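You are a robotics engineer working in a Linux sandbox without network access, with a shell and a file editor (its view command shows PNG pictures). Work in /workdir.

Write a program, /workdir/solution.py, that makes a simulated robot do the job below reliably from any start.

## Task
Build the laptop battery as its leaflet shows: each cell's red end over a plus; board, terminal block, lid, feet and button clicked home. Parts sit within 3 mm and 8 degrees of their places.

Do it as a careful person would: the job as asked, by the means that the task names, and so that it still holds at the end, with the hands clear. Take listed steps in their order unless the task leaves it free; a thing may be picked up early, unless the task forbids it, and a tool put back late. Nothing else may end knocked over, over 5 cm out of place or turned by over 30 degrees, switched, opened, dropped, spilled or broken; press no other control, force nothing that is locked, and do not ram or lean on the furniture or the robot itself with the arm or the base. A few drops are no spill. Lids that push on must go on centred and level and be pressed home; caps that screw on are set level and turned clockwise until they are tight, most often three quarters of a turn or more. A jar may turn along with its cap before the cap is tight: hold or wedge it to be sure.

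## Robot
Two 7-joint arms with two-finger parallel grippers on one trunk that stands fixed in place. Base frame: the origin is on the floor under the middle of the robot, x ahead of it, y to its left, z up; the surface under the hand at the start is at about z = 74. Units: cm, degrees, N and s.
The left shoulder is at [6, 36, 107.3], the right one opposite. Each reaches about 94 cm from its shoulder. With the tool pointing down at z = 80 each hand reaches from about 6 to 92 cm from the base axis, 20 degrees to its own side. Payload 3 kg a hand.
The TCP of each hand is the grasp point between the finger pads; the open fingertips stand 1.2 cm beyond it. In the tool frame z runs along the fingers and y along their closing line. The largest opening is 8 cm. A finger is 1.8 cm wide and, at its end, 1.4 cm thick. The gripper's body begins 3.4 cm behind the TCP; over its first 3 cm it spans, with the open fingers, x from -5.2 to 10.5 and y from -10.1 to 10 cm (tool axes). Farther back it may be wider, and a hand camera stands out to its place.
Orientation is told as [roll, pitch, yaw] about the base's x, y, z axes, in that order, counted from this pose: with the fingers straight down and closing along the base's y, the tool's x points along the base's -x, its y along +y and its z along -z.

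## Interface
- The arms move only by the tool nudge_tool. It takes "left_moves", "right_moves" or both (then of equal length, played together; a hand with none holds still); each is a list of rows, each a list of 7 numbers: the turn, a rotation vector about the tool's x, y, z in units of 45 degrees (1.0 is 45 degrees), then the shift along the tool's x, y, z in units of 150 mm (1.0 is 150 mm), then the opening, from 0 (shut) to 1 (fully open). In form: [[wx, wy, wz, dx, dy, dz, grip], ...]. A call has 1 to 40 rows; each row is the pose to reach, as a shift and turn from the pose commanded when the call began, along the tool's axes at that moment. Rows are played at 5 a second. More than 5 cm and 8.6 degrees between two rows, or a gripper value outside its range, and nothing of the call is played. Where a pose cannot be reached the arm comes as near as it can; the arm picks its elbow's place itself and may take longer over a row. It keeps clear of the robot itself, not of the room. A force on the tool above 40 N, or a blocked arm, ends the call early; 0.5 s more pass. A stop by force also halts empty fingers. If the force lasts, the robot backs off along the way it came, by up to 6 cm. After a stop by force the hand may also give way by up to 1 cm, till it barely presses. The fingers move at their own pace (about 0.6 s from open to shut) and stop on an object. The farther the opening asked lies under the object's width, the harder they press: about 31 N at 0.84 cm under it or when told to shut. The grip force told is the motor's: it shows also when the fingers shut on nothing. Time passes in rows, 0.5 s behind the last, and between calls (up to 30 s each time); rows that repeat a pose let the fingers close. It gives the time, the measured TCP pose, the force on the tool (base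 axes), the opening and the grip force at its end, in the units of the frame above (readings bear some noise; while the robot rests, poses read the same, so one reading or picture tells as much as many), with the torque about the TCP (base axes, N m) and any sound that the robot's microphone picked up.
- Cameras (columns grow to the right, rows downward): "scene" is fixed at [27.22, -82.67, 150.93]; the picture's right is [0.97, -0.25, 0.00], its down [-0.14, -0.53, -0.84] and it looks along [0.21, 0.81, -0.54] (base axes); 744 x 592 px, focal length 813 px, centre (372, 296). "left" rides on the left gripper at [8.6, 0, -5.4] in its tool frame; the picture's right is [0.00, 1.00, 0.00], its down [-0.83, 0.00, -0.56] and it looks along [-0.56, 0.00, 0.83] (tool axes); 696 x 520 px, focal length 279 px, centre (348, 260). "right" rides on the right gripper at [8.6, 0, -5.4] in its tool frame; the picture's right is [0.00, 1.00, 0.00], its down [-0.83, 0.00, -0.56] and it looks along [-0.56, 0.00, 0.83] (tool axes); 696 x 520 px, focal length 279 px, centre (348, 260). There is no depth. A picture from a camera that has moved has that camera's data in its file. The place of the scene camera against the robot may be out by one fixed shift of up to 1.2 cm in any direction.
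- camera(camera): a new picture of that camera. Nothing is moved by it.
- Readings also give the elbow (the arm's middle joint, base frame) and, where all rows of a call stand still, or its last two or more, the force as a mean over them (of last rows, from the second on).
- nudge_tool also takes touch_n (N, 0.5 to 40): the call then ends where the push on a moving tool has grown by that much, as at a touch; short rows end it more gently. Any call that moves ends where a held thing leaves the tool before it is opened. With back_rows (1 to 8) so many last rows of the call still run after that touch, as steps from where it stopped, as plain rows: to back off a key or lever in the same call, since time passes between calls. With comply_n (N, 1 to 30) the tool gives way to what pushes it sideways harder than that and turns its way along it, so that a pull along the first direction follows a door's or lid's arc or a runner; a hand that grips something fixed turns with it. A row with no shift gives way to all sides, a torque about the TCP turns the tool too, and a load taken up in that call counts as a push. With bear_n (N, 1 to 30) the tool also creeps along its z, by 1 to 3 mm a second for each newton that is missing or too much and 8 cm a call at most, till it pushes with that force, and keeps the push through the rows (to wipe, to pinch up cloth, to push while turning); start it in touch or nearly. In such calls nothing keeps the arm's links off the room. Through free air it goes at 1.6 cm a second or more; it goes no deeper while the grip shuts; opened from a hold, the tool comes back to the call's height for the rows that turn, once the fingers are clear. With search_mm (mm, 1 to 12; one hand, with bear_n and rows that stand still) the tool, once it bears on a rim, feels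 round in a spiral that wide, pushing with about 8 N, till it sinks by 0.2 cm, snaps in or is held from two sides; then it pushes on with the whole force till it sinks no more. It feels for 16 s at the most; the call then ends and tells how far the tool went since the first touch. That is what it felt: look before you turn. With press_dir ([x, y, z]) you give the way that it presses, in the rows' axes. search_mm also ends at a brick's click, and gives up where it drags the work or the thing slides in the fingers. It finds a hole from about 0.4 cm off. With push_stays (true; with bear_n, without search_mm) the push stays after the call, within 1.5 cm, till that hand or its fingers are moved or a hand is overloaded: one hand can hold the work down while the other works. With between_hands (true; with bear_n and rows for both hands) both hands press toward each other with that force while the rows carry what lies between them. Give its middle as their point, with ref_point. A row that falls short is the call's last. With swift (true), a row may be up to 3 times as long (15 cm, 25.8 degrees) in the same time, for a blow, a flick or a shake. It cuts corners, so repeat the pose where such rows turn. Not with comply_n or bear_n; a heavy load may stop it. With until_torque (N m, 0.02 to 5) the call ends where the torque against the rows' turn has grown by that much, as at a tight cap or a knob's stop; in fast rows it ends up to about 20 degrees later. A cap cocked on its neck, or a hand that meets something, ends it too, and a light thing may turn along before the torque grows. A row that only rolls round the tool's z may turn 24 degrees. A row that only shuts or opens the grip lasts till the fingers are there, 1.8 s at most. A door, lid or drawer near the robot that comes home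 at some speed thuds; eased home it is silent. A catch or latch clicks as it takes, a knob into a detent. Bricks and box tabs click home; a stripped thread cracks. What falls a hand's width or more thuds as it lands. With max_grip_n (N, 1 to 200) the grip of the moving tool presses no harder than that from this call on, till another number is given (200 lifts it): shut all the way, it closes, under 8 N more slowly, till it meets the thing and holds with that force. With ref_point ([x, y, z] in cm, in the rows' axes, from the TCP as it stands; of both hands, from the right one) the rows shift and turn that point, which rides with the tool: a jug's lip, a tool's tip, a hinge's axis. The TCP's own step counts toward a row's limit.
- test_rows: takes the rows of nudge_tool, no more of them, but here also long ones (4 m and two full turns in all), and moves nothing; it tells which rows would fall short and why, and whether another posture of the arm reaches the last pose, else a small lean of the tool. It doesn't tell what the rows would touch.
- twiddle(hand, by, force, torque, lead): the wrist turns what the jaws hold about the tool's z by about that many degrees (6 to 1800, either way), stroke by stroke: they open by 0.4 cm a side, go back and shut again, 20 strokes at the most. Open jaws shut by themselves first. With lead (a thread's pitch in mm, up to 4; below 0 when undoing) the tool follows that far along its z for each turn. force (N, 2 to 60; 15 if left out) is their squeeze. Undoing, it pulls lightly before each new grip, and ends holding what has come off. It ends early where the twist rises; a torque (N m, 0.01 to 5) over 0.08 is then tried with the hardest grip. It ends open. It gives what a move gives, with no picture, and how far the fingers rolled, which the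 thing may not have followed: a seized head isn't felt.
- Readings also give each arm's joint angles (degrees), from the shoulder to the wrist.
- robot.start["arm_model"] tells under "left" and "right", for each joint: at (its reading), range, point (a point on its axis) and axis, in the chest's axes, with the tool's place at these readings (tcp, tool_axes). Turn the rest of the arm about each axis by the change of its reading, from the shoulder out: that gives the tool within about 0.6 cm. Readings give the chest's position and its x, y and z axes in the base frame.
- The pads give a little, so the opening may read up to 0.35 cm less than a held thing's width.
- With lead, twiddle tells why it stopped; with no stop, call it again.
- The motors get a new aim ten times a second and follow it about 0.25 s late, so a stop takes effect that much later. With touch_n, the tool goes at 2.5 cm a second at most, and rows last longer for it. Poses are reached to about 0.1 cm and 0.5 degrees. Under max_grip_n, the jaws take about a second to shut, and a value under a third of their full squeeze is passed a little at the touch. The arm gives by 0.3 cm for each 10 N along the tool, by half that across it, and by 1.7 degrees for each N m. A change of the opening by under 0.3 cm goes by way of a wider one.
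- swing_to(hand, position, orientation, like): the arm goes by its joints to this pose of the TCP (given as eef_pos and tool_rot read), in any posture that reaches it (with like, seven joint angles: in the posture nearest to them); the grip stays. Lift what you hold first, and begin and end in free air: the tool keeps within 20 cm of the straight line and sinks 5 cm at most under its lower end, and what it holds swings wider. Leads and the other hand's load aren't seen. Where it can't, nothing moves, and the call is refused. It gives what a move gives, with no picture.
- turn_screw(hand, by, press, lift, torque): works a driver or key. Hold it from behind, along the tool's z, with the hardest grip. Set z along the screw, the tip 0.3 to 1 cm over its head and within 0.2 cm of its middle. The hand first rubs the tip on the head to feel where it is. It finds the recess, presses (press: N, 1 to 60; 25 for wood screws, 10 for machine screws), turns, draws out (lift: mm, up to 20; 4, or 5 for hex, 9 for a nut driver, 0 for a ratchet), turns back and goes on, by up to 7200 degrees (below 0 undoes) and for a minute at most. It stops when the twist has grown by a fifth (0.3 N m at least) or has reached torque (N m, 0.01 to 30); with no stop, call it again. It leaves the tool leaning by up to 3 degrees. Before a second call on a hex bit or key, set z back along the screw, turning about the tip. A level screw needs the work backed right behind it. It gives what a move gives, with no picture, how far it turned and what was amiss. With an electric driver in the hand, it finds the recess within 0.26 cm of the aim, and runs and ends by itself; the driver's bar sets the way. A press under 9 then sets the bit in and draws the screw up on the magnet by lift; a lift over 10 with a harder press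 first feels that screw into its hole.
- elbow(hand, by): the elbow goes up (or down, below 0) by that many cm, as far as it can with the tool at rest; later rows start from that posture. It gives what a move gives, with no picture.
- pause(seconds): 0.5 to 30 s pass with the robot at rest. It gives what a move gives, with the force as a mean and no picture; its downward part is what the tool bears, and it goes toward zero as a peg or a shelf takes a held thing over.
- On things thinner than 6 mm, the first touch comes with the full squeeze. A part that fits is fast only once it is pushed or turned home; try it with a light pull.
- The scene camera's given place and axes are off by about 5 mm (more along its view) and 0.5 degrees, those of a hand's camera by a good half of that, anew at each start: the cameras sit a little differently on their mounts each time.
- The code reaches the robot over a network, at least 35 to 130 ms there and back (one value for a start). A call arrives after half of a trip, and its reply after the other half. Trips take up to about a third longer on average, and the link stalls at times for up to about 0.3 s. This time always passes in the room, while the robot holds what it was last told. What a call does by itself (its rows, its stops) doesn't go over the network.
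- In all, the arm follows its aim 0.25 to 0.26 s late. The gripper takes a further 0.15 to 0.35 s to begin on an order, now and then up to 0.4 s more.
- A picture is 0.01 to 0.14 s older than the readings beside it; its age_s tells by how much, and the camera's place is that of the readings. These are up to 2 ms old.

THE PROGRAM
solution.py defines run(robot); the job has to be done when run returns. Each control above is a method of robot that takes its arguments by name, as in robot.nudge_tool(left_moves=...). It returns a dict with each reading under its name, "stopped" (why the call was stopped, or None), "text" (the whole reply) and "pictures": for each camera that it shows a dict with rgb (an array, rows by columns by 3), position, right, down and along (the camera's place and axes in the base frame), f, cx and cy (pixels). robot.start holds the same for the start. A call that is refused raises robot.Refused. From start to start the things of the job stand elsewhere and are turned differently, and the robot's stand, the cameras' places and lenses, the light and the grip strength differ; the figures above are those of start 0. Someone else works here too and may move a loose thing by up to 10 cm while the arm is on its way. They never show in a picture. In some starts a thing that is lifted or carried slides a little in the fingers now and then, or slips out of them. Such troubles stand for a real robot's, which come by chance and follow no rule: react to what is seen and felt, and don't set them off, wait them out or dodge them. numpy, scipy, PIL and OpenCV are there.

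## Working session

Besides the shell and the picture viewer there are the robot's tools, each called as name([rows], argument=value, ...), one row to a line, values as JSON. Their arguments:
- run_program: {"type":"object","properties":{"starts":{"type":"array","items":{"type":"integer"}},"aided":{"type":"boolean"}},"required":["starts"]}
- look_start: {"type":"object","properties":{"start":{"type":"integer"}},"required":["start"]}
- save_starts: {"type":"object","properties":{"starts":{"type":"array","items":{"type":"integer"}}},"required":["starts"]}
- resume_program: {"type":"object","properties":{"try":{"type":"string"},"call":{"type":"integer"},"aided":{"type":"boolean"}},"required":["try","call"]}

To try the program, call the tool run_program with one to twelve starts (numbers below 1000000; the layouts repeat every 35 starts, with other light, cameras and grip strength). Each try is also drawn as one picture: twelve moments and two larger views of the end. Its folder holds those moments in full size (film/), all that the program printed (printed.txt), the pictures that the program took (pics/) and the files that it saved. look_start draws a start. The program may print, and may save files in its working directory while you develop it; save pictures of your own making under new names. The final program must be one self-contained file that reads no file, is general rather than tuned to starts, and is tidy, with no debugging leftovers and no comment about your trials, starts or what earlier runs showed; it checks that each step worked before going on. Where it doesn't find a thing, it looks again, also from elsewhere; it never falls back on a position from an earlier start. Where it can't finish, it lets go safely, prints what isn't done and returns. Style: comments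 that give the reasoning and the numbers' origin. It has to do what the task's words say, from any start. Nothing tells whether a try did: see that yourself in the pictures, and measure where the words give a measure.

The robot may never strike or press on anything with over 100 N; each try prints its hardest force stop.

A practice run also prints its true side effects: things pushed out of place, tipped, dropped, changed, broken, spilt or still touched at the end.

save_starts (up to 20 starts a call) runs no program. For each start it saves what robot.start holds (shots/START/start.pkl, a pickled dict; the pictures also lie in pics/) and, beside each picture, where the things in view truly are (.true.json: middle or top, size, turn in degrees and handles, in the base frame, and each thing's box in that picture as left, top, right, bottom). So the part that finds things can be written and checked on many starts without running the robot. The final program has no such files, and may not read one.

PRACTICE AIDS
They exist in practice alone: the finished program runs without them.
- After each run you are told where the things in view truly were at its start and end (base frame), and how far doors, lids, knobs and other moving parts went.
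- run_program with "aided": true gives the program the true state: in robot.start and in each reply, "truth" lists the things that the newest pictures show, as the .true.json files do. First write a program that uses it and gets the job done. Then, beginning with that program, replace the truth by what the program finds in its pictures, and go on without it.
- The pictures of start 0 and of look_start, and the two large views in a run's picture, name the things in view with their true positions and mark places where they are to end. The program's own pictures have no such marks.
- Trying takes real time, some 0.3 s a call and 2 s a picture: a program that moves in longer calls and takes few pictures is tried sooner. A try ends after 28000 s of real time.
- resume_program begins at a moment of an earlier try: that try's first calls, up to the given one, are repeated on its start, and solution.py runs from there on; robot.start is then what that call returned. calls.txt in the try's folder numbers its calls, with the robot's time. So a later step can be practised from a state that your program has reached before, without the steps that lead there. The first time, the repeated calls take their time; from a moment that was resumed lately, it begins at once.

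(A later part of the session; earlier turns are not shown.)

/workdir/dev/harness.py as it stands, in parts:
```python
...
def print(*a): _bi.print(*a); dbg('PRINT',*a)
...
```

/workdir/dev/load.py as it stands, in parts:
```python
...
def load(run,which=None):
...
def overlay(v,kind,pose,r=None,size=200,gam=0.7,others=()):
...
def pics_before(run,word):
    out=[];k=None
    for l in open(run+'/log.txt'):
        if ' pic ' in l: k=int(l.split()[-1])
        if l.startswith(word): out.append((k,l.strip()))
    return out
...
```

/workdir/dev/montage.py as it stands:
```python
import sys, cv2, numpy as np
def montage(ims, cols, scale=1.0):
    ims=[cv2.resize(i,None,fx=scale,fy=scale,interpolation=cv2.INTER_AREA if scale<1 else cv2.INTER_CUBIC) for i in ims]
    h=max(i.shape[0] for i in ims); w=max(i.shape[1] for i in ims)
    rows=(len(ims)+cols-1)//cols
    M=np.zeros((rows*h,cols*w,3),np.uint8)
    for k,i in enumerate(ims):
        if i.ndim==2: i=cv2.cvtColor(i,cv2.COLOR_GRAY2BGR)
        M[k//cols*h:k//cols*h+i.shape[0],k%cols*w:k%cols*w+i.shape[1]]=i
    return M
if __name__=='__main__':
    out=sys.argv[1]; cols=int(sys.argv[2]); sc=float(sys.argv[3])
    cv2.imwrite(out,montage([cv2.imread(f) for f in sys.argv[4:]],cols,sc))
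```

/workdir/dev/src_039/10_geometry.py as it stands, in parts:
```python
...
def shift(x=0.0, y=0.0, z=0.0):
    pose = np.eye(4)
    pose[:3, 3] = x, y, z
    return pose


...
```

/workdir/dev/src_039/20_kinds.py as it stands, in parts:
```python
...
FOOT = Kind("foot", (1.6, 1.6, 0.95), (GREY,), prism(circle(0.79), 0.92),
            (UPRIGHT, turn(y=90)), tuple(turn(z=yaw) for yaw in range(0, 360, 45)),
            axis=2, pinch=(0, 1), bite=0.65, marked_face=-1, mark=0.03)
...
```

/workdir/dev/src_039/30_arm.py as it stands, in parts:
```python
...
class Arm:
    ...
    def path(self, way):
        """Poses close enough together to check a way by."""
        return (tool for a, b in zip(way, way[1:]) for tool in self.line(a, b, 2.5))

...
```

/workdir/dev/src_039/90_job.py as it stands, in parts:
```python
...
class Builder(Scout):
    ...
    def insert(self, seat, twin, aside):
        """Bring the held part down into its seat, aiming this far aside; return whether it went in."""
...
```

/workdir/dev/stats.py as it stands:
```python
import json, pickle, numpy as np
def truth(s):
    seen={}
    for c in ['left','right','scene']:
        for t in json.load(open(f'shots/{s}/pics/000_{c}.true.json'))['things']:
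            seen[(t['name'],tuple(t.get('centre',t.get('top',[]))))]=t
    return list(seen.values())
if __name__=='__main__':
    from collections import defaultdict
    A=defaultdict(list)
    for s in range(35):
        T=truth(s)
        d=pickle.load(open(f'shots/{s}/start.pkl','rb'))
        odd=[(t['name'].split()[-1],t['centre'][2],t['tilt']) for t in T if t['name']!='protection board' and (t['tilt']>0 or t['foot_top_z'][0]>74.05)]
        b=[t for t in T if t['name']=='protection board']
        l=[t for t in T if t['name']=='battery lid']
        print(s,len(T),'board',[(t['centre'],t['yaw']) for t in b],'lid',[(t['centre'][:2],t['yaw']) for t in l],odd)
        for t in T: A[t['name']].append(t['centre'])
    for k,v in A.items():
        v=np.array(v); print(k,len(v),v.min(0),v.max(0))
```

```bash
cd /workdir && cat dev/src/80_planner.py
```

```text
# ---------------------------------------------------------------------------
# Planning grips, ways and viewpoints
# ---------------------------------------------------------------------------


def both_ways(*amounts):
    """0, and each amount with either sign."""
    return (0, *(sign * amount for amount in amounts for sign in (1, -1)))


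HEADROOM = 1.1         # things are carried low, so that one that slips out does not fall far
PITCHES = (*both_ways(7, 13, 19, 25), -31, 33, 42, 51)  # beyond these the hand meets the table
SHARES = both_ways(0.13, 0.25, 0.36, 0.45)  # of a thing's length, off its middle
GAPES = ((1.4, 0.0), (0.8, 0.4), (0.4, 1.5))  # opening beyond the thing's width, and its cost
SLOT_LEAN = 8          # a slot's play lets the board in with this lean, which keeps the camera off the stand
ELBOW_ROOM = 13.8      # the elbow stands out 12.6 from its middle, whose place is foreseen within 0.7
WRIST_ROOM = 7.5       # the wrist stands out 6 from its middle
SWIVELS = (-20, -45, -65, -80, 0, 25)  # of the upper arm; first those that take the elbow off the wall
INLAND = 17.0          # this far from the table's near edge, the stand lies between a cell and the edge
# Whether to stay low, the room to keep, and the length of a row. At speed the arm cuts corners.
CARRYING = ((True, 1.8, 1.4), (True, 0.3, 1.4), (False, 0.3, 1.4))
EMPTY_HANDED = ((False, 1.8, 4.0), (False, 0.3, 1.5))
# Stops of a detour: share of the way to the table's middle, share of the lean kept, and rise.
LOW_DETOURS = ((), [(0.3, 1, 0)], [(0.6, 1, 0)], [(1, 1, 0)], [(1, 0, 0)], [(0.3, 1, 0), (1, 0, 0)])
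HIGH_DETOURS = ((), [(0.3, 1, 0)], [(0, 1, 6)], [(0.6, 0.5, 0)], [(1, 0, 0)],
                [(0.3, 1, 0), (1, 0, 0)], [(0, 1, 9), (1, 0, 0)])


@dataclass(eq=False)
class Grip:
    """One way to get hold of a part; the farther from a plain grip from above, the higher its cost."""
    tool: np.ndarray       # the tool's pose in the part's frame
    closing: tuple = None  # the part's direction that ends up along the closing line, if it is pinched
    middle: tuple = None   # a point of the part that ends up midway between the pads
    width: float = 0.0     # of the part between the pads
    opening: float = 0.0   # of the fingers on the way down
    spare: float = 0.0     # by how much it may be shallower
    cost: float = 0.0
    exact: bool = False    # whether it is good enough to build the part in

    def pinched(self, pose):
        """The part's pose in the tool's frame once the jaws have centred it and turned it into line."""
        in_line = turn(*swing(pose[:3, :3] @ self.closing, (0, 1, 0))) @ pose
        return shift(y=-carry(in_line, self.middle)[1]) @ in_line

    @cached_property
    def holding(self):
        """The tool's pose in the part's frame after that."""
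        return inv(self.pinched(inv(self.tool)))


@dataclass
class Plan:
    """One move of one part."""
    part: Part
    grip: Grip
    cost: float
    goal: np.ndarray       # the part's pose when it is let go
    seat: Seat = None      # without one, it is only set down to be gripped anew


@dataclass
class Route:
    joints: np.ndarray     # the posture to start in
    way: list              # the poses to pass
    step: float            # the length of a row


def lowest(solids):
    return min(middle[2, 3] - abs(middle[2, :3]) @ half for middle, half in solids)


def load_of(tool, held):
    return [(tool @ held.pose, held.kind.half)] if held else []


def underside(tool, load):
    return lowest([*finger_boxes(tool, FULL_OPENING), *body_boxes(tool), *load])


def uprightness(kind, pose):
    """1 if it stands as it is built in, 0 if it lies on a side, -1 if it is upside down."""
    return max((pose @ twin)[2, 2] for twin in kind.twins)


@cache
def biting(pitch, depth):
    """The tool whose pads reach this deep below the origin, with the part below it centred there."""
    pads = carry(tool_pose((0, 0, 0), 0, pitch), PAD)
    rise = -pads[:, 2].min() - depth
    return tool_pose((-pads[pads[:, 2] + rise < 0, 0].mean(), 0, rise), 0, pitch)


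def pinches(kind, posture):
    """Ways to pinch, from above, a thing of this kind that rests in this posture."""
    disc = kind.axis is not None and abs(posture[2, kind.axis]) > 0.5
    upright = uprightness(kind, posture) > 0.5
    for yaw in range(0, 360, 15 if disc else 90):
        frame = turn(z=yaw)
        length, width, height = (2 * kind.extent(posture, axis) for axis in frame[:3, :3].T)
        closing = np.argmax(abs(frame[:3, 1] @ posture[:3, :3]))
        if width > FULL_OPENING - 1:
            continue
        proper = closing in kind.pinch and upright
        # Pads that end above the middle of a round thing would squeeze it out.
        least = height / 2 + 0.15 if kind.axis not in (None, closing) and not disc else min(0.28, height / 2)
        shares, skews, rolls = SHARES, (0,), (0,)
        if disc:
            shares = both_ways(0.25)
        elif closing == kind.axis:
            shares, skews = both_ways(0.18, 0.36), both_ways(5, 10, 15, 19)
        elif kind is CELL:  # it turns into line most easily, and the pads can meet it anywhere around
            skews, rolls = both_ways(12, 25, 32, 38, 44, 50), both_ways(8, 15, 20)
        elif length > 1.9 * width < 4:
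            # Closing fingers turn a slim thing into line, so they need not start in line with it.
            skews = both_ways(12, 25, 38)
        for pitch, share, skew, roll in itertools.product(PITCHES, shares, skews, rolls):
            depth = max(kind.bite + 0.005 * abs(pitch) + (0 if proper else 0.2), least)
            depth = min(depth, height - max(0.04, 0.075 * height))  # the tips stay just off the table
            tool = (frame @ turn(x=roll) @ shift(share * length, 0, height / 2) @ turn(z=skew)
                    @ biting(pitch, round(depth, 2)))
            cost = (abs(pitch) / 12 + 6 * abs(share) + abs(skew) * (1 + abs(share)) / 6 + abs(roll) / 6
                    + (kind.pinch.index(closing) if proper and not disc else 0))
            exact = (proper and not skew and not roll and abs(pitch) <= 25
                     and abs(share) <= (0.25 if length > 4 else 0))
            angle = np.radians(abs(skew))
            opening = (width + 2 * FINGER_HALF * np.sin(angle)) / np.cos(angle)
            across = (inv(posture) @ frame @ turn(x=roll))[:3, 1]
            spare = max(depth - least, 0)
            yield Grip(inv(posture) @ tool, across, (0, 0, 0), width, opening, spare, cost, exact)


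def socket_grips():
    """Near the leaflet the wide hand has no room across the lid, but it can hold the button's socket."""
    for yaw in (90, -90):
        tool = tool_pose(np.add(SOCKET_AT, (TIP - 0.05) * UP), yaw)  # the fingertips rest on the lid
        yield Grip(tool, tool[:3, 1], SOCKET_AT, SOCKET_LENGTH, SOCKET_LENGTH, 0.0, 5.0, True)


@cache
def grip_table(kind, face):
    grips = [*pinches(kind, inv(QUARTER_TURNS[face])), *(socket_grips() if kind is LID else ())]
    return sorted(grips, key=lambda grip: grip.cost)


@cache
def rightings(kind, face):
    """Grips that stand the thing more upright, with the postures in which it is let go and settles."""
    posture, found = inv(QUARTER_TURNS[face]), []
    for grip, side in itertools.product(grip_table(kind, face), (-1, 1)):
        settled = levelled(posture @ turn(*grip.closing * side * 90))
        if uprightness(kind, settled) < uprightness(kind, posture) + 0.5:
            continue
        # Over the table the hand can barely tip by 90 degrees. The thing falls the rest of the way,
        # safely so from a quarter of the lean at which it would topple back.
        lack = np.degrees(np.arctan2(kind.extent(posture), kind.extent(settled))) / 4
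        # The board goes into a slot, whose rim then lies 0.3 above its foot and the table 0.85 below.
        angles, rim, table = ([90 - SLOT_LEAN], 0.3, -0.85) if kind is BOARD else ([90, 90 - lack], 0, 0)
        for angle in angles:
            held = posture @ turn(*grip.closing * side * angle)
            tool = shift(z=kind.extent(held)) @ held @ grip.holding
            if lowest(body_boxes(tool)) > table + 0.11 and lowest(finger_boxes(tool, grip.width)) > rim + 0.03:
                found.append((grip, held, settled))
                break
    return found


def needs_righting(part):
    return uprightness(part.kind, levelled(part.pose)) < 0.5


class Planner:
    """Finds grips and ways that have room on the bench as it is known now. It moves nothing."""

    def __init__(self, arm, bench):
        self.arm, self.bench = arm, bench
        self.shunned = []          # poses of the tool that have led to trouble
        # A place from where any turn of the hand is free: before the tray, at an easy reach.
        self.hub = carry(bench.frame, (0, -6, 17))
        outward = (self.hub - arm.shoulder) * [1, 1, 0]
        self.hub += unit(outward) * (np.clip(norm(outward), 46, 60) - norm(outward))

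    def body(self, tool):
        return body_boxes(tool) + [self.arm.wrist_box(tool)]

    def clearance(self, tool, opening, load=()):
        """How far the hand and its load are from the wall and the leaflet."""
        return gaps([*self.body(tool), *finger_boxes(tool, opening), *load], self.bench.tall).min()

    def airy(self, tool, opening, load=(), margin=0.3):
        """Whether the pose is in reach and clear of them; the margin covers how well they are mapped."""
        return self.arm.reaches(tool) and self.clearance(tool, opening, load) > margin

    def body_fits(self, tool, opening, things):
        """Whether the hand's body has room here, at least 3 cm or 12 degrees from any shunned pose."""
        if any(norm(difference(tool, other) / (3, 3, 3, 12, 12, 12)) < 1 for other in self.shunned):
            return False
        return self.airy(tool, opening) and gaps(self.body(tool), [self.bench.table, *things]).min() > 0.1

    def fingers_fit(self, tool, opening, things):
        """Whether the fingers have room here, also if they stand 0.15 cm farther out."""
        fingers = finger_boxes(tool, opening)
        return (lowest(fingers) > self.bench.frame[2, 3] - 0.03
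                and gaps(fingers + finger_boxes(tool, opening + 0.3), things).min() > 0.02)

    def hover(self, tool, load=(), extra=0.0):
        """The pose right above this one from which the hand and its load can travel."""
        return shift(z=max(0.0, self.bench.top() + HEADROOM + extra - underside(tool, load))) @ tool

    def effort(self, start, goal):
        """A small cost for turning the wrist, and more near its stops, where the elbow swings out."""
        turning = self.arm.coordinates(start)[6] - self.arm.coordinates(goal)[6]
        return abs(turning) / 360 + ramp(abs(self.arm.twist(goal)), 115, 150)

    def with_room(self, part, grip, things):
        """The grip as deep and as wide open as there is room for, or None."""
        # A part that is propped up a little can also be gripped as if it lay level.
        level = levelled(part.pose)
        for frame in (part.pose, level)[:1 + (3 < norm(difference(level, part.pose)[3:]) < 25)]:
            tool = frame @ grip.tool
            if not (self.body_fits(tool, grip.opening + 0.4, [part.solid, *things])
                    and self.airy(shift(z=4) @ tool, grip.opening)):
                continue
            lifts = np.linspace(0, grip.spare, 2 + int(grip.spare / 0.2))
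            for lift, (extra, cost) in itertools.product(lifts, GAPES):
                lifted, opening = shift(z=lift) @ tool, min(grip.opening + extra, FULL_OPENING)
                if self.fingers_fit(lifted, opening, things + self.bench.tall):
                    return replace(grip, tool=inv(part.pose) @ lifted, opening=opening,
                                   cost=grip.cost + cost + 8 * lift)
        return None

    def drop_at(self, seat, tool):
        """How far above its seat the part stays when the fingers come down on the rim."""
        rim = {TRAY: TRAY_RIM, LID: LID_TOP}[seat.host] - (1.0 if seat.kind is LID else 0.0)
        tips = lowest(finger_boxes(tool, 2 * seat.kind.extent(self.bench.seat_pose(seat), tool[:3, 1])))
        return max(0.0, self.bench.hosts[seat.host][2, 3] + rim + 0.06 - tips)

    def seat_fits(self, seat, tool, width, things):
        """Whether the hand, holding the part like this, gets it far enough into its seat."""
        drop = self.drop_at(seat, tool)
        tool = shift(z=drop) @ tool
        neighbours = [other.solid for other in self.bench.built.values() if other.kind is not LID]
        return (drop < seat.fall and self.body_fits(tool, width + 0.5, things)
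                and gaps(finger_boxes(tool, width), [self.bench.table, *neighbours]).min() > -0.15)

    def to_seat(self, part, seat, things):
        """The best plan that takes the part straight to its seat, or None."""
        best = None
        goals = [self.bench.seat_pose(seat) @ twin for twin in part.kind.twins]
        for grip in grip_table(part.kind, face_up(part.pose)):
            if best and grip.cost >= best.cost:
                break
            from_above = [goal for goal in goals if grip.exact and (goal @ grip.tool)[2, 2] < -0.7]
            grip = from_above and self.with_room(part, grip, things)
            for goal in from_above if grip else ():
                start, tool = part.pose @ grip.tool, goal @ grip.tool
                cost = grip.cost + self.effort(self.arm.aim, start) + self.effort(start, tool)
                if not (best and cost >= best.cost) and self.seat_fits(seat, tool, grip.width, things):
                    best = Plan(part, grip, cost, goal, seat)
        return best

    def free_spots(self, part, things):
        """Frames on the bare table, roomy and in easy reach; first the best, and those that turn it least."""
        bench = self.bench
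        spans = (bench.left + 20, bench.right), (bench.near + 7, 20)  # where the hand is free to turn
        spots = plane_grid(bench.frame, *spans, 1.5).reshape(-1, 3)
        room = gaps([(shift(*spot + 0.3 * UP), np.zeros(3)) for spot in spots],
                    [bench.under_leaflet, *things]).min(1) - min(max(part.kind.half), 3.5)
        reach = norm((spots - self.arm.shoulder)[:, :2], axis=1)
        # Room counts up to the 4 cm that an open finger needs; the arm is freest 54 cm from its shoulder.
        worth = np.minimum(room, 4) - norm(spots - part.place, axis=1) / 30 - ramp(abs(reach - 54), 12, 26) * 4
        worth += np.minimum(bench.from_edge(spots), INLAND) / 4
        chosen = []
        for index in np.argsort(-worth):
            if room[index] > 0 and len(chosen) < 10 and all(norm(spots[index] - spot) > 4 for spot in chosen):
                chosen.append(spots[index])
        yaw = yaw_of(part.pose @ QUARTER_TURNS[face_up(part.pose)])
        return [shift(*spot) @ turn(z=yaw + change)
                for spot in chosen for change in sorted(range(-150, 181, 30), key=abs)]

    def slot_spots(self, board):
        """Frames halfway down the stand's slots; the leaning board's middle lies 0.1 beside its foot."""
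        facing = turn(z=-yaw_of(inv(QUARTER_TURNS[face_up(board.pose)]) @ turn(y=-90)))
        return [slot @ side @ shift(0.1, 0, -0.55) @ facing for slot in self.bench.slots for side in HALF_TURNS]

    def rest_fits(self, part, tool, width, things):
        """Whether the hand can let the part go here; if a fingertip touches first, the part falls a little."""
        return ((self.bench.slotted(part) or gaps([part.solid], things).min() > 0.5)
                and self.body_fits(tool, width + 1, things)
                and self.fingers_fit(shift(z=0.3) @ tool, width + 0.4, things))

    def promising(self, part, seat, things):
        """Whether the job can go on once the part rests like this."""
        if part.kind is not seat.kind:
            return True
        if needs_righting(part) and part.kind is not BOARD:
            ways = rightings(part.kind, face_up(part.pose))
            return any(self.with_room(part, grip, things) for grip, *_ in ways)
        return bool(self.to_seat(part, seat, things) or self.stood_up(part, seat, things))

    def to_table(self, part, seat, things, ways, spots):
        """The first plan that sets the part down, in one of these ways and spots, so that the job can go on."""
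        kind, hopeless = part.kind, set()
        ways = ((self.with_room(part, grip, things), postures) for grip, *postures in ways)
        for grip, postures in itertools.islice((way for way in ways if way[0]), 30):
            options = [[spot @ shift(z=kind.extent(one)) @ one for one in postures] for spot in spots]
            options.sort(key=lambda option: self.arm.strained(option[0] @ grip.holding))
            for goal, settled in options:
                if (settled.tobytes() not in hopeless
                        and self.rest_fits(Part(kind, goal), goal @ grip.holding, grip.width, things)):
                    if self.promising(Part(kind, settled), seat, things):
                        return Plan(part, grip, grip.cost, goal)
                    hopeless.add(settled.tobytes())
        return None

    def stood_up(self, part, seat, things):
        """A plan that sets a fallen part down more upright."""
        if not needs_righting(part):
            return None
        spots = self.slot_spots(part) if part.kind is BOARD else self.free_spots(part, things)
        return self.to_table(part, seat, things, rightings(part.kind, face_up(part.pose)), spots)

    def set_aside(self, part, seat, things):
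        """A plan that sets the part down as it lies, where it can be gripped better."""
        face = face_up(part.pose)
        posture = inv(QUARTER_TURNS[face])
        ways = [(grip, posture, posture) for grip in grip_table(part.kind, face)]
        return self.to_table(part, seat, things, ways, self.free_spots(part, things))

    def drawn_out(self, part, _seat, things):
        """A plan that draws the part over the table, under the shut fingertips, to where it can be gripped."""
        kind, face = part.kind, face_up(part.pose)
        if kind.axis is not None:
            return None  # a cell would roll away, and a rubber foot does not slide
        top = shift(*part.place + kind.extent(levelled(part.pose)) * UP)
        tools = [top @ turn(z=yaw) @ biting(pitch, 0.01)
                 for pitch in (0, 25, -25, 42) for yaw in sorted(range(-180, 180, 30), key=abs)]
        for distance, yaw in itertools.product((6, 10, 3, 14, 1.5), range(0, 360, 15)):
            way = [shift(*carry(turn(z=yaw), (along, 0, 0))) for along in np.linspace(0, distance, 8)]
            moved = Part(kind, way[-1] @ part.pose)
            room = gaps([(step @ part.pose, kind.half) for step in way], things + self.bench.tall).min(1)
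            if (room.min() < min(room[0], 0) - 0.15 or not self.bench.on_table(corners(moved.solid)).all()
                    or not any(self.with_room(moved, grip, things) for grip in grip_table(kind, face)[:200])):
                continue
            for tool in tools:
                if all(self.body_fits(step @ tool, 0, things)
                       and self.fingers_fit(shift(z=0.1) @ step @ tool, 0, things)
                       for step in (shift(z=4), *way)):
                    return Plan(part, Grip(inv(part.pose) @ tool), distance, moved.pose)
        return None

    def ways(self, start, goal, held):
        """(poses to pass, step) for ways on which the hand and its load are free, the safest first.

        A part is carried slowly, and if it can be, low and far from the table's near edge:
        a cell that slips out can roll for 20 cm and more.
        """
        def detour(tool, low, share, lean, rise):
            c = self.arm.coordinates(tool)
            along, _, height = carry(inv(bench.frame), c[:3])
            middle = carry(bench.frame, (np.clip(along, -12, 12), -4, height)) if low else self.hub
            tool = self.arm.untwisted(c[:3] + share * (middle - c[:3]) + rise * UP, lean * c[3:6], c[6])
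            return self.hover(tool, load_of(tool, held))

        def inland(tool):
            return bench.from_edge(place_of(tool)) > min(INLAND, *(
                bench.from_edge(place_of(end)) + norm(place_of(tool - end)) / 2 - 1 for end in ends))

        def passable(tool, margin):
            # The ends may be tight, so the margin grows with the distance from them.
            away = min(norm(difference(end, tool) * [1, 1, 1, 0.1, 0.1, 0.1]) for end in ends)
            load = load_of(tool, held)
            return away < 0.5 or (self.airy(tool, self.arm.opening, load, margin * min(away / 10, 1))
                                  and underside(tool, load) > top + HEADROOM / 3)

        bench, top, ends = self.bench, self.bench.top(), (start, goal)
        for low, margin, step in CARRYING if held else EMPTY_HANDED:
            detours = LOW_DETOURS if low else HIGH_DETOURS
            for out, back in sorted(itertools.product(range(len(detours)), repeat=2), key=sum):
                way = [start, *(detour(start, low, *stop) for stop in detours[out]),
                       *(detour(goal, low, *stop) for stop in detours[back][::-1]), goal]
                if all((not low or inland(tool)) and passable(tool, margin) for tool in self.arm.path(way)):
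                    yield way, step

    def wall_room(self, joints):
        """How much farther from the wall the elbow and the wrist are than they have to be."""
        _, hinges, _ = self.arm.chain(joints)
        elbow, wrist = carry(inv(self.bench.frame), hinges[3:5])[:, 0] - self.bench.left
        return min(elbow - ELBOW_ROOM, wrist - WRIST_ROOM)

    def followable(self, joints, way):
        """Whether the arm follows this way with its joints in range and its links off the wall."""
        def room(joints):
            low, high = self.arm.ranges.T
            # The shoulder flips over past a swivel of 100 degrees, a wrist that is bent back past a roll of 80.
            unflipped = min(100 - abs(joints[2]), max(80 - abs(joints[4]), joints[5] + 4))
            angle = min(*(joints - low), *(high - joints), unflipped)
            return min(self.wall_room(joints), (angle - 4) / 20)

        least = min(room(joints) - 0.3, 0.0)
        for tool in self.arm.path(way):
            joints = self.arm.towards(joints, tool)
            if room(joints) < least:
                return False
        return True

    def route(self, start, postures, goal, landing, held):
        """A route, from one of these postures, to a goal from which the hand can go on to land."""
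        for way, step in itertools.islice(self.ways(start, goal, held), 6):
            for joints in postures:
                if self.followable(joints, [*way, landing]):
                    return Route(joints, way[1:], step)
        return None

    def viewpoints(self, place, offset, yaws):
        """Free poses from which the camera sees this place, as nearly from this offset as can be."""
        inward = unit((self.hub - place - offset) * [1, 1, 0])
        for aside, yaw, pitch in itertools.product(range(0, 30, 3), yaws, (12, 0, 25)):
            tool = tool_pose((0, 0, 0), yaw, pitch)
            tool = shift(*place + offset + aside * inward - carry(tool, CAMERA_AT)) @ tool
            ahead = carry(inv(tool), place) - CAMERA_AT
            # The camera is tipped towards the fingers, so it sees best on that side.
            in_view = -0.05 < -ahead[0] / ahead[2] < 1.0 and abs(ahead[1]) < 0.8 * ahead[2]
            if in_view and self.airy(tool, FULL_OPENING, margin=2.0):
                yield tool
```

```bash
cd /workdir && cat dev/load.py dev/harness.py dev/inject.py; cat /tmp/bt.py | tail -50; cat mk; grep -n "held thing left" runs/040_start213/calls.txt | cut -c1-200; ls runs/040_start213 ; ls runs/040_start213/pics | wc -l; nproc; df -h /workdir | tail -1
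```

```text
import glob, json, sys, os, pickle, time
sys.path.insert(0,'/workdir/dev')
from montage import montage
from stats import truth
for _f in sorted(glob.glob('/workdir/dev/src/*.py')): exec(compile(open(_f).read(),_f,'exec'))
def load(run,which=None):
    cal=np.load(run+'/cal.npz'); meta=[json.loads(l) for l in open(run+'/views.jsonl')]
    meta=[m for m in meta if m['cam']=='left']
    files=sorted((f for f in glob.glob(run+'/pics/*_left.png') if not f.endswith('/000_left.png')),key=lambda f:int(os.path.basename(f).split('_')[0]))
    V=[]; cam=Camera(cal['mount'])
    for k,(f,m) in enumerate(zip(files,meta)):
        if which is not None and k not in which: continue
        p=json.load(open(f[:-3]+'json')); p['rgb']=cv2.imread(f)[...,::-1]
        r,pi,y=m['rot']; tool=shift(*m['pos'])@turn(z=y)@turn(y=pi)@turn(x=r)@FINGERS_DOWN
        v=View(p,tool,m['w'],cam); v.raw=np.ascontiguousarray(p['rgb'][...,::-1]); v.truth=m['truth']; v.k=k; V.append(v)
    cam.table_tone=cal['tone'] if 'tone' in cal else table_tone(V[:6],cal['tray'])
    return cal['tray'],V
def start_of(run): return int(run.split('start')[-1])
SURVEYS=sorted(glob.glob('/workdir/runs/009_*')+glob.glob('/workdir/runs/010_*'),key=start_of)

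KINDS={'cell':CELL,'plate':PLATE,'board':BOARD,'block':BLOCK,'lid':LID,'foot':FOOT,'button':BUTTON}
def true_pose(t):
    k=KINDS[t['name'].split()[-1]]; P=shift(*t['centre'])@turn(z=t['yaw'])
    if k is LID: P=P@shift(z=-0.25)
    return k,P
def overlay(v,kind,pose,r=None,size=200,gam=0.7,others=()):
    c=v.project(place_of(pose)); r=r or max(25,1.25*abs(v.project(corners((pose,kind.half)))-c).max()); sc=size/2/r
    M=np.array([[sc,0,size/2-sc*c[0]],[0,sc,size/2-sc*c[1]]])
    im=cv2.warpAffine(v.raw,M,(size,size),flags=cv2.INTER_CUBIC); im=(255*(im/255.)**gam).astype(np.uint8)
    for P,col in [(o,(255,255,0)) for o in others]+[(pose,(255,0,255))]:
        for q in v.project(carry(P,outline_in(v,kind,P,())[0])):
            q=(M@np.r_[q,1]).round().astype(int)
            if 0<=q.min() and q.max()<size: im[q[1],q[0]]=col
    return im
def old_shots(r):
    S=pickle.load(open(f'runs/{r}_start0/shots.pkl','rb')); tray,V=load('runs/009_start0',range(6)); out=[]
    for p in S:
        m=p['reading']; r_,pi,y=m['left_tool_rot']; tool=shift(*m['left_eef_pos'])@turn(z=y)@turn(y=pi)@turn(x=r_)@FINGERS_DOWN
        v=View(p,tool,m['left_width'],V[0].camera); v.raw=np.ascontiguousarray(p['rgb'][...,::-1]); v.tag=p['tag']; v.truth=p['reply'].get('truth'); out.append(v)
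    return tray,out
def dbg(*a): pass

np.set_printoptions(precision=2,suppress=True,linewidth=170)
def bench_of(run,nbuilt=0):
    tray,V=load(run,range(20)); b=Bench(V[:8],tray); b.find_trivets(b.sweep(V))
    for s in SEATS[:nbuilt]:
        b.built[s]=Part(s.kind,b.seat_pose(s))
        if s.kind is LID: b.hosts[LID]=b.seat_pose(s)
    b.covered=nbuilt>=12
    return b
def pics_before(run,word):
    out=[];k=None
    for l in open(run+'/log.txt'):
        if ' pic ' in l: k=int(l.split()[-1])
        if l.startswith(word): out.append((k,l.strip()))
    return out
class FakeRobot:
    def __init__(s,n): s.start=pickle.load(open(f'/workdir/shots/{n%35}/start.pkl','rb'))
def builder_of(run,nbuilt):
    B=Builder(FakeRobot(start_of(run))); B.bench=bench_of(run,nbuilt); B.planner=Planner(B.arm,B.bench); return B
def cached_builder(s,nbuilt):
    d,T=pickle.load(open('/workdir/out/benches.pkl','rb'))[s]
    b=Bench.__new__(Bench); b.__dict__=d; b.hosts={TRAY:b.frame}; b.trivets=dict(zip((REST,STAND),b.trivets)); b.fixtures=b.fixtures[:-2]
    for seat in SEATS[:nbuilt]:
        b.built[seat]=Part(seat.kind,b.seat_pose(seat))
        if seat.kind is LID: b.hosts[LID]=b.seat_pose(seat)
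    b.loose=[Part(*true_pose(t)) for t in T if t['name'].split()[-1] in KINDS and true_pose(t)[0] in [x.kind for x in SEATS[nbuilt+1:]]]
    B=Builder(FakeRobot(s)); B.bench=b; B.planner=Planner(B.arm,b); return B


# ======================= practice harness (not part of the final program) =======================
import json as _json, time as _time, traceback as _tb, builtins as _bi
np.set_printoptions(suppress=True, linewidth=200)
_LOG = open('log.txt', 'w'); _META = open('views.jsonl', 'w'); _T0=_time.time()
def dbg(*a): _bi.print(*[np.round(x,2) if isinstance(x,(np.ndarray,float)) else x for x in a], file=_LOG, flush=True)
def print(*a): _bi.print(*a); dbg('PRINT',*a)
def _near(r):
    ro, pi, ya = r['left_tool_rot']; T = shift(*r['left_eef_pos']) @ turn(z=ya) @ turn(y=pi) @ turn(x=ro) @ FINGERS_DOWN
    ts = [(norm(np.array(t['centre']) - place_of(T)), i, t) for i, t in enumerate(r.get('truth') or [])]
    if not ts or min(ts)[0] > 2.5: return ''
    t = min(ts)[2]
    return '| %s %s tilt %s' % (t['name'][-5:], np.round(carry(inv(T), t['centre']), 1), t['tilt'])
class _Spy:
    def __init__(s, robot):
        s._r = robot; s.start = robot.start; s.Refused = robot.Refused; s.last = robot.start; s.n = 0; s.pics = 0; s.truth = robot.start.get('truth')
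    def __getattr__(s, name):
        f = getattr(s._r, name)
        def call(**kw):
            r = f(**kw); s.n += 1
            if name == 'camera':
                s.truth = r.get('truth'); p = r['pictures'][kw['camera']]
                _META.write(_json.dumps(dict(n=s.n, cam=kw['camera'], pos=s.last['left_eef_pos'], rot=s.last['left_tool_rot'], w=s.last['left_width'], truth=s.truth)) + '\n'); _META.flush()
                dbg('  . %d pic %d' % (s.n, s.pics)); s.pics += 1
            elif name == 'test_rows': dbg('  . %d test' % s.n, r['text'][:150])
            else:
                s.last = r
                extra = {k: v for k, v in r.items() if not k.startswith(('left_', 'right_', 'chest', 'stop', 'left joints', 'right joints')) and k not in ('text', 'truth', 'pictures', 'time_s')}
                dbg('  . %d t%.0f' % (s.n, r['time_s']), {k: np.round(v).tolist() if k == 'like' else v for k, v in kw.items() if not k.endswith(('moves','_dir','tion'))} or '', r['left_eef_pos'], r['left_tool_rot'], 'F', r['left_contact_force'], 'w', r['left_width'], 'q', [round(q) for q in r['left_joint angles']], 'e', round(r['left_elbow'][1]), (r['stopped'] or '')[8:100], extra or '', _near(r))
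            return r
        return call
_explore = Scout.explore
def _ex(self):
    try: _explore(self)
    finally:
        if self.bench: np.savez('cal.npz', tray=self.bench.frame, mount=self.camera.mount, tone=self.camera.table_tone)
Scout.explore = _ex
_look = Scout.look
def _lk(self):
    v = _look(self)
    if SPY.truth and self.bench:
        for t in SPY.truth:
            c = np.array(t['centre'])
            if norm((c - place_of(v.tool))[:2]) < 2.6: dbg('     truth', t['name'], c, 'uvz', carry(inv(self.bench.frame), c), 'yaw', t['yaw'], 'tilt', t['tilt'], 'tool', carry(inv(v.tool), c), 'held', place_of(self.held.pose) if self.held else '')
    return v
Scout.look = _lk
_run = run
def run(robot):
    global SPY
    SPY = _Spy(robot)
    try: _run(SPY)
    except BaseException:
        dbg(_tb.format_exc()); raise
    finally: dbg('REAL', round(_time.time()-_T0), 'cpu', round(_time.process_time()))


# ---- practice only: lets parts fall on purpose to exercise the recovery ----
_INJ = dict(rng=None, left=None, dropped={})
_P = {'contact plate': 0.25, 'cell': 0.2, 'board': 0.5, 'terminal block': 0.5, 'lid': 0.4, 'foot': 0.3, 'button': 0.5}
_pick, _play, _head = Builder.pick, Arm.play, Builder.head_for
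def _ipick(self, part, grip):
    if _INJ['rng'] is None: _INJ['rng'] = np.random.default_rng(int(abs(self.camera.table_tone[0]) * 1e6) % 100000)
    r = _INJ['rng']; _INJ['left'] = None
    _pick(self, part, grip)
    if r.random() < _P[part.kind.name] * 0.3 ** _INJ['dropped'].get(part.kind.name, 0): _INJ['left'] = (part.kind.name, r.random())
def _iplay(self, poses, trust=0.4, **options):
    if _INJ['left'] is None or options or self.opening > 0: return _play(self, poses, trust, **options)
    name, share = _INJ['left']; _INJ['left'] = None
    _INJ['dropped'][name] = _INJ['dropped'].get(name, 0) + 1
    k = int(share * (len(poses) - 2)); rows = self.rows(poses[:k + 1])['left_moves']
    rows += [list(rows[-1])]
    for row in rows[-3:]: row[6] = min(1.0, (self.width + 0.6) / 8)
    dbg('INJECT', name, share)
    self.robot.nudge_tool(left_moves=rows)
    self.reply = self.robot.nudge_tool(left_moves=[[0.0] * 7] * 2)
    self.aim = self.pose
    return 'the held thing left the tool'
Builder.pick, Arm.play = _ipick, _iplay


# ---- practice only: lets parts fall on purpose to exercise the recovery ----
_INJ = dict(rng=None, left=None, dropped={})
_P = {'contact plate': 0.25, 'cell': 0.2, 'board': 0.5, 'terminal block': 0.5, 'lid': 0.4, 'foot': 0.3, 'button': 0.5}
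_pick, _play, _head = Builder.pick, Arm.play, Builder.head_for
def _ipick(self, part, grip):
    if _INJ['rng'] is None: _INJ['rng'] = np.random.default_rng(int(abs(self.camera.table_tone[0]) * 1e6) % 100000)
    r = _INJ['rng']; _INJ['left'] = None
    _pick(self, part, grip)
    if r.random() < _P[part.kind.name] * 0.3 ** _INJ['dropped'].get(part.kind.name, 0): _INJ['left'] = (part.kind.name, r.random())
def _iplay(self, poses, trust=0.4, **options):
    if _INJ['left'] is None or options or self.opening > 0: return _play(self, poses, trust, **options)
    name, share = _INJ['left']; _INJ['left'] = None
    _INJ['dropped'][name] = _INJ['dropped'].get(name, 0) + 1
    k = int(share * (len(poses) - 2)); rows = self.rows(poses[:k + 1])['left_moves']
    rows += [list(rows[-1])]
    for row in rows[-3:]: row[6] = min(1.0, (self.width + 0.6) / 8)
    dbg('INJECT', name, share)
    self.robot.nudge_tool(left_moves=rows)
    self.reply = self.robot.nudge_tool(left_moves=[[0.0] * 7] * 2)
    self.aim = self.pose
    return 'the held thing left the tool'
Builder.pick, Arm.play = _ipick, _iplay


# ---- practice only: drops the board again and again ----
def _bbuild(self):
    seat = SEATS[10]; rng = np.random.default_rng(int(abs(self.camera.table_tone[0]) * 1e6) % 100000); drops = [0]
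    pick = Builder.pick; plan = Builder.plan; last = []
    def bplan(s, seat):
        last[:] = [plan(s, seat)]; return last[0]
    def bpick(s, part, grip):
        _INJ['left'] = None
        _pick(s, part, grip)
        if last[0].seat and drops[0] < ROUNDS:
            drops[0] += 1; s.measure_held(s.look()); print('drop', drops[0], SPY.n); _INJ['left'] = ('board', rng.random())
    Builder.pick, Builder.plan = bpick, bplan
    for _ in range(6 + 5 * ROUNDS):
        if seat in self.bench.built or self.searches > 1: break
        try:
            if self.mishap is not None: self.recover()
            else: self.step(seat)
        except (Setback, self.robot.Refused) as trouble:
            if 'left the tool)' not in str(trouble): print(f"Looking again, as {trouble}.")
            if self.mishap is None: self.mishap = place_of(self.arm.pose)
    print('BOARD IN' if seat in self.bench.built else 'FAILED')
    SEATS[:] = []
ROUNDS = 2
Builder.build = _bbuild
#!/bin/sh
cd /workdir; cat dev/src/*.py $1 dev/harness.py > solution.py; python -m pyflakes solution.py 2>/dev/null; python -c "import ast;ast.parse(open('solution.py').read())"
calls.txt
film
film.png
pics
printed.txt
solution.py
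1170
2
/dev/vda        252G   17G   66G  20% /
```

```bash
cd /workdir && cat > /tmp/early.py <<'EOF'


# ---- practice only: stop early ----
STEPS_PER_SEAT = 6
EOF
./mk /tmp/early.py; cat > /tmp/a50.py <<'EOF'
import sys; sys.path.insert(0,'dev')
exec(open('dev/load.py').read())
ims=[]
for s,at in ((50,(58.9,15.4,75.9)),(45,(68.2,10.4,76.2))):
    run=f'runs/039_start{s}'
    ex=pics_before(run,'EXAMINED board')
    for k,l in ex[:24]: print(k,l[:150])
    import re
    for k,l in ex:
        p=np.array([float(x) for x in re.findall(r'-?\d+\.?\d*',l)[:3]])
        if norm((p-at)[:2])<1.5:
            tray,V=load(run,range(k-3,k+1))
            for v in V:
                t=[t for t in v.truth if 'board' in t['name']]
                print(t and (t[0]['centre'],t[0]['yaw'],t[0]['tilt']))
                ims.append(overlay(v,FOOT,shift(*at)@shift(z=0.001),r=90,size=320))
            break
cv2.imwrite('out/a.png',np.vstack([np.hstack(ims[i:i+4]) for i in range(0,len(ims),4)]))
EOF
OMP_NUM_THREADS=1 python /tmp/a50.py
```

```text
75 EXAMINED board [60.63 20.84 77.46] 0.31 [61.03 21.4  77.63] [-0.09 -0.01  1.  ] 0.31
79 EXAMINED board [62.83 26.33 77.3 ] 0.3
95 EXAMINED board [62.73 20.47 77.65] 0.48 [62.94 20.34 77.56] [-0.02  0.01  1.  ] 0.4
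99 EXAMINED board [64.31 35.   76.26] 0.47 [61.1  35.61 77.78] [ 0.16 -0.01  0.99] 0.46
103 EXAMINED board [60.97 34.96 76.94] 0.42 [61.03 35.02 77.43] [-0.03  0.03  1.  ] 0.34
107 EXAMINED board [64.06 29.32 78.04] 0.41 [63.05 27.93 77.25] [0.09 0.06 0.99] 0.34
123 EXAMINED board [61.   35.72 77.72] 0.59 [61.19 35.75 77.01] [-0.    0.04  1.  ] 0.51
127 EXAMINED board [64.2  20.44 77.61] 0.49 [64.51 20.15 77.28] [ 0.04 -0.    1.  ] 0.48
131 EXAMINED board [59.03 15.33 75.84] 0.22 [59.05 15.35 75.78] [-0.23  0.02  0.97] 0.4
135 EXAMINED board [62.74 35.23 77.57] 0.44 [62.9  35.09 77.37] [0.02 0.02 1.  ] 0.43
143 EXAMINED board [61.25 21.39 77.45] 0.41
147 EXAMINED board [66.28 19.28 76.7 ] 0.39 [66.34 19.36 76.07] [-0.03  0.    1.  ] 0.4
163 EXAMINED board [64.14 35.16 77.77] 0.49 [64.33 35.1  77.68] [-0.02  0.02  1.  ] 0.32
167 EXAMINED board [64.19 29.05 77.93] 0.47 [64.52 29.54 77.19] [0.06 0.02 1.  ] 0.42
171 EXAMINED board [60.93 35.11 78.11] 0.44 [61.03 35.06 77.45] [-0.01  0.04  1.  ] 0.33
175 EXAMINED board [64.   20.56 78.04] 0.31 [63.17 21.23 77.5 ] [0.04 0.04 1.  ] 0.34
191 EXAMINED board [64.4  35.   76.53] 0.59 [64.34 35.06 76.51] [-0.03  0.02  1.  ] 0.39
195 EXAMINED board [64.21 20.41 77.55] 0.54 [64.51 20.53 77.69] [-0.02  0.    1.  ] 0.43
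199 EXAMINED board [60.95 35.37 78.15] 0.5 [61.07 35.09 77.48] [0.01 0.03 1.  ] 0.39
203 EXAMINED board [64.15 29.17 78.48] 0.24 [64.5  29.32 79.04] [-0.02  0.04  1.  ] 0.44
211 EXAMINED board [61.09 21.3  77.96] 0.72 [63.   21.1  76.82] [-0.09  0.02  1.  ] 0.33
215 EXAMINED board [65.   21.62 78.  ] 0.66 [63.09 21.42 77.43] [ 0.11 -0.01  0.99] 0.41
219 EXAMINED board [66.06 28.86 77.65] 0.51 [66.31 28.82 77.59] [-0.02 -0.01  1.  ] 0.44
223 EXAMINED board [64.26 35.28 77.59] 0.47 [64.3  35.13 77.48] [-0.02  0.02  1.  ] 0.31
([58.9, 15.4, 75.9], -92.0, 150)
([58.9, 15.4, 75.9], -92.0, 150)
([58.9, 15.4, 75.9], -92.0, 150)
([58.9, 15.4, 75.9], -92.0, 150)
225 EXAMINED board [69.49 21.34 77.42] 0.25 [66.32 23.42 77.44] [ 0.19 -0.    0.98] 0.32
241 EXAMINED board [69.31 30.44 76.61] 0.57 [69.48 30.99 76.96] [-0.01 -0.01  1.  ] 0.54
245 EXAMINED board [67.58 15.64 78.69] 0.37 [67.86 15.69 78.9 ] [-0.09  0.    1.  ] 0.45
249 EXAMINED board [68.34  9.62 75.82] 0.36
257 EXAMINED board [69.42 23.8  77.49] 0.75 [69.47 23.56 77.09] [-0.01  0.02  1.  ] 0.44
261 EXAMINED board [70.11 17.14 77.56] 0.7 [66.31 16.36 77.33] [0.22 0.02 0.98] 0.44
265 EXAMINED board [69.26 30.85 77.43] 0.37 [68.08 30.77 78.03] [ 0.04 -0.    1.  ] 0.46
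281 EXAMINED board [69.38 30.1  76.66] 0.56 [69.32 30.16 76.41] [-0.03 -0.01  1.  ] 0.36
285 EXAMINED board [70.85 16.6  78.15] 0.48 [71.22 17.04 78.86] [-0.05  0.01  1.  ] 0.42
301 EXAMINED board [69.05 30.96 77.37] 0.55 [69.48 31.   77.01] [-0.01  0.02  1.  ] 0.45
305 EXAMINED board [69.26 15.64 77.43] 0.49 [69.46 15.76 77.65] [-0.03  0.03  1.  ] 0.45
309 EXAMINED board [65.86 30.44 78.31] 0.38 [66.18 30.81 77.1 ] [-0.    0.01  1.  ] 0.51
313 EXAMINED board [66.97 24.44 77.02] 0.25
321 EXAMINED board [68.79 23.74 78.14] 0.36 [69.46 23.77 77.1 ] [-0.05  0.01  1.  ] 0.47
337 EXAMINED board [68.27 10.28 76.03] 0.5 [68.27 10.38 76.27] [ 0.26 -0.7   0.67] 0.51
341 EXAMINED board [65.91 15.57 78.04] 0.47 [66.06 15.62 77.38] [-0.01  0.01  1.  ] 0.36
345 EXAMINED board [66.   30.07 76.88] 0.47 [66.06 30.12 77.3 ] [-0.    0.03  1.  ] 0.41
361 EXAMINED board [69.01 30.19 77.73] 0.58 [69.45 30.99 77.05] [-0.02 -0.02  1.  ] 0.5
365 EXAMINED board [66.   30.07 76.6 ] 0.45 [66.07 30.04 75.41] [-0.03  0.01  1.  ] 0.55
369 EXAMINED board [69.02 15.6  78.13] 0.45 [68.12 16.24 77.91] [-0.02 -0.1   1.  ] 0.39
376 EXAMINED board [66.8  23.69 77.48] 0.75 [66.16 23.75 77.35] [0.05 0.   1.  ] 0.38
380 EXAMINED board [65.97 30.09 76.79] 0.44 [66.07 30.12 77.3 ] [-0.02  0.1   0.99] 0.33
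396 EXAMINED board [69.34 29.7  76.7 ] 0.55 [71.01 30.87 77.33] [-0.12 -0.01  0.99] 0.47
400 EXAMINED board [69.78 16.04 78.08] 0.43 [68.13 16.33 77.76] [ 0.06 -0.11  0.99] 0.46
([68.2, 10.4, 76.2], -92.0, 48)
([68.2, 10.4, 76.2], -92.0, 48)
([68.2, 10.4, 76.2], -92.0, 48)
([68.2, 10.4, 76.2], -92.0, 48)
```

run_program(starts=[213], aided=true)

```text
start 213: the program ran to its end; ended at 427 s after 239 calls; force stops 3, the hardest at 40 N; side effects: none; picture: runs/041_start213/film.png
truly, at the start (base frame, cm): battery cell middle [59.7, 33.8, 75.1], turned -74.0 degrees; battery cell middle [47.7, 20.5, 74.9], turned 125.0 degrees; battery cell middle [64.4, 49.4, 74.9], turned 157.0 degrees; battery cell middle [81.3, 30.0, 74.9], turned 170.0 degrees; battery cell middle [84.8, 49.9, 74.9], turned -108.0 degrees; battery cell middle [75.1, 41.1, 75.4], turned -54.0 degrees; contact plate middle [59.3, 5.2, 74.9], turned 120.0 degrees; contact plate middle [49.8, 30.9, 74.9], turned -179.0 degrees; contact plate middle [55.0, 48.4, 74.9], turned 32.0 degrees; contact plate middle [82.1, -10.5, 74.9], turned 79.0 degrees; protection board middle [56.2, 10.5, 75.4], turned -90.0 degrees; terminal block middle [61.7, -0.8, 75.2], turned -14.0 degrees; battery lid middle [81.6, 12.4, 74.9], turned -98.0 degrees; battery foot middle [48.1, 10.9, 74.5], turned -14.0 degrees; battery foot middle [48.1, 0.4, 74.5], turned -135.0 degrees; release button middle [60.3, -7.1, 74.6], turned -56.0 degrees
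truly, at the end (base frame, cm): battery cell middle [59.7, 33.8, 75.1], turned -74.0 degrees; battery cell middle [47.7, 20.5, 74.9], turned 125.0 degrees; battery cell middle [64.4, 49.4, 74.9], turned 157.0 degrees; battery cell middle [81.3, 30.0, 74.9], turned 170.0 degrees; battery cell middle [84.8, 49.9, 74.9], turned -108.0 degrees; battery cell middle [75.1, 41.1, 75.4], turned -54.0 degrees; contact plate middle [68.7, 28.5, 76.0], turned 90.0 degrees; contact plate middle [62.4, 26.2, 74.2], turned 19.0 degrees; contact plate middle [68.7, 21.3, 76.0], turned 90.0 degrees; contact plate middle [68.6, 14.0, 76.1], turned 90.0 degrees; protection board middle [56.2, 10.5, 75.4], turned -90.0 degrees; terminal block middle [61.7, -0.8, 75.2], turned -14.0 degrees; battery lid middle [81.6, 12.4, 74.9], turned -98.0 degrees; battery foot middle [48.1, 10.9, 74.5], turned -14.0 degrees; battery foot middle [48.1, 0.4, 74.5], turned -135.0 degrees; release button middle [60.3, -7.1, 74.6], turned -56.0 degrees
Looking again, as the hand did not arrive (stopped in row 2 (left hand): the held thing left the tool; the commanded pose is now the measured one).
Looking again, as the hand did not arrive (stopped in row 15 (left hand): the held thing left the tool; the commanded pose is now the measured one).
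Looking again, as the contact plate is not in the fingers.
Looking again, as the contact plate does not slide.
Looking again, as the contact plate does not slide.
Looking again, as the contact plate does not slide.
Not built in: contact plate, cell, cell, cell, cell, cell, cell, board, terminal block, lid, foot, foot, button.
```

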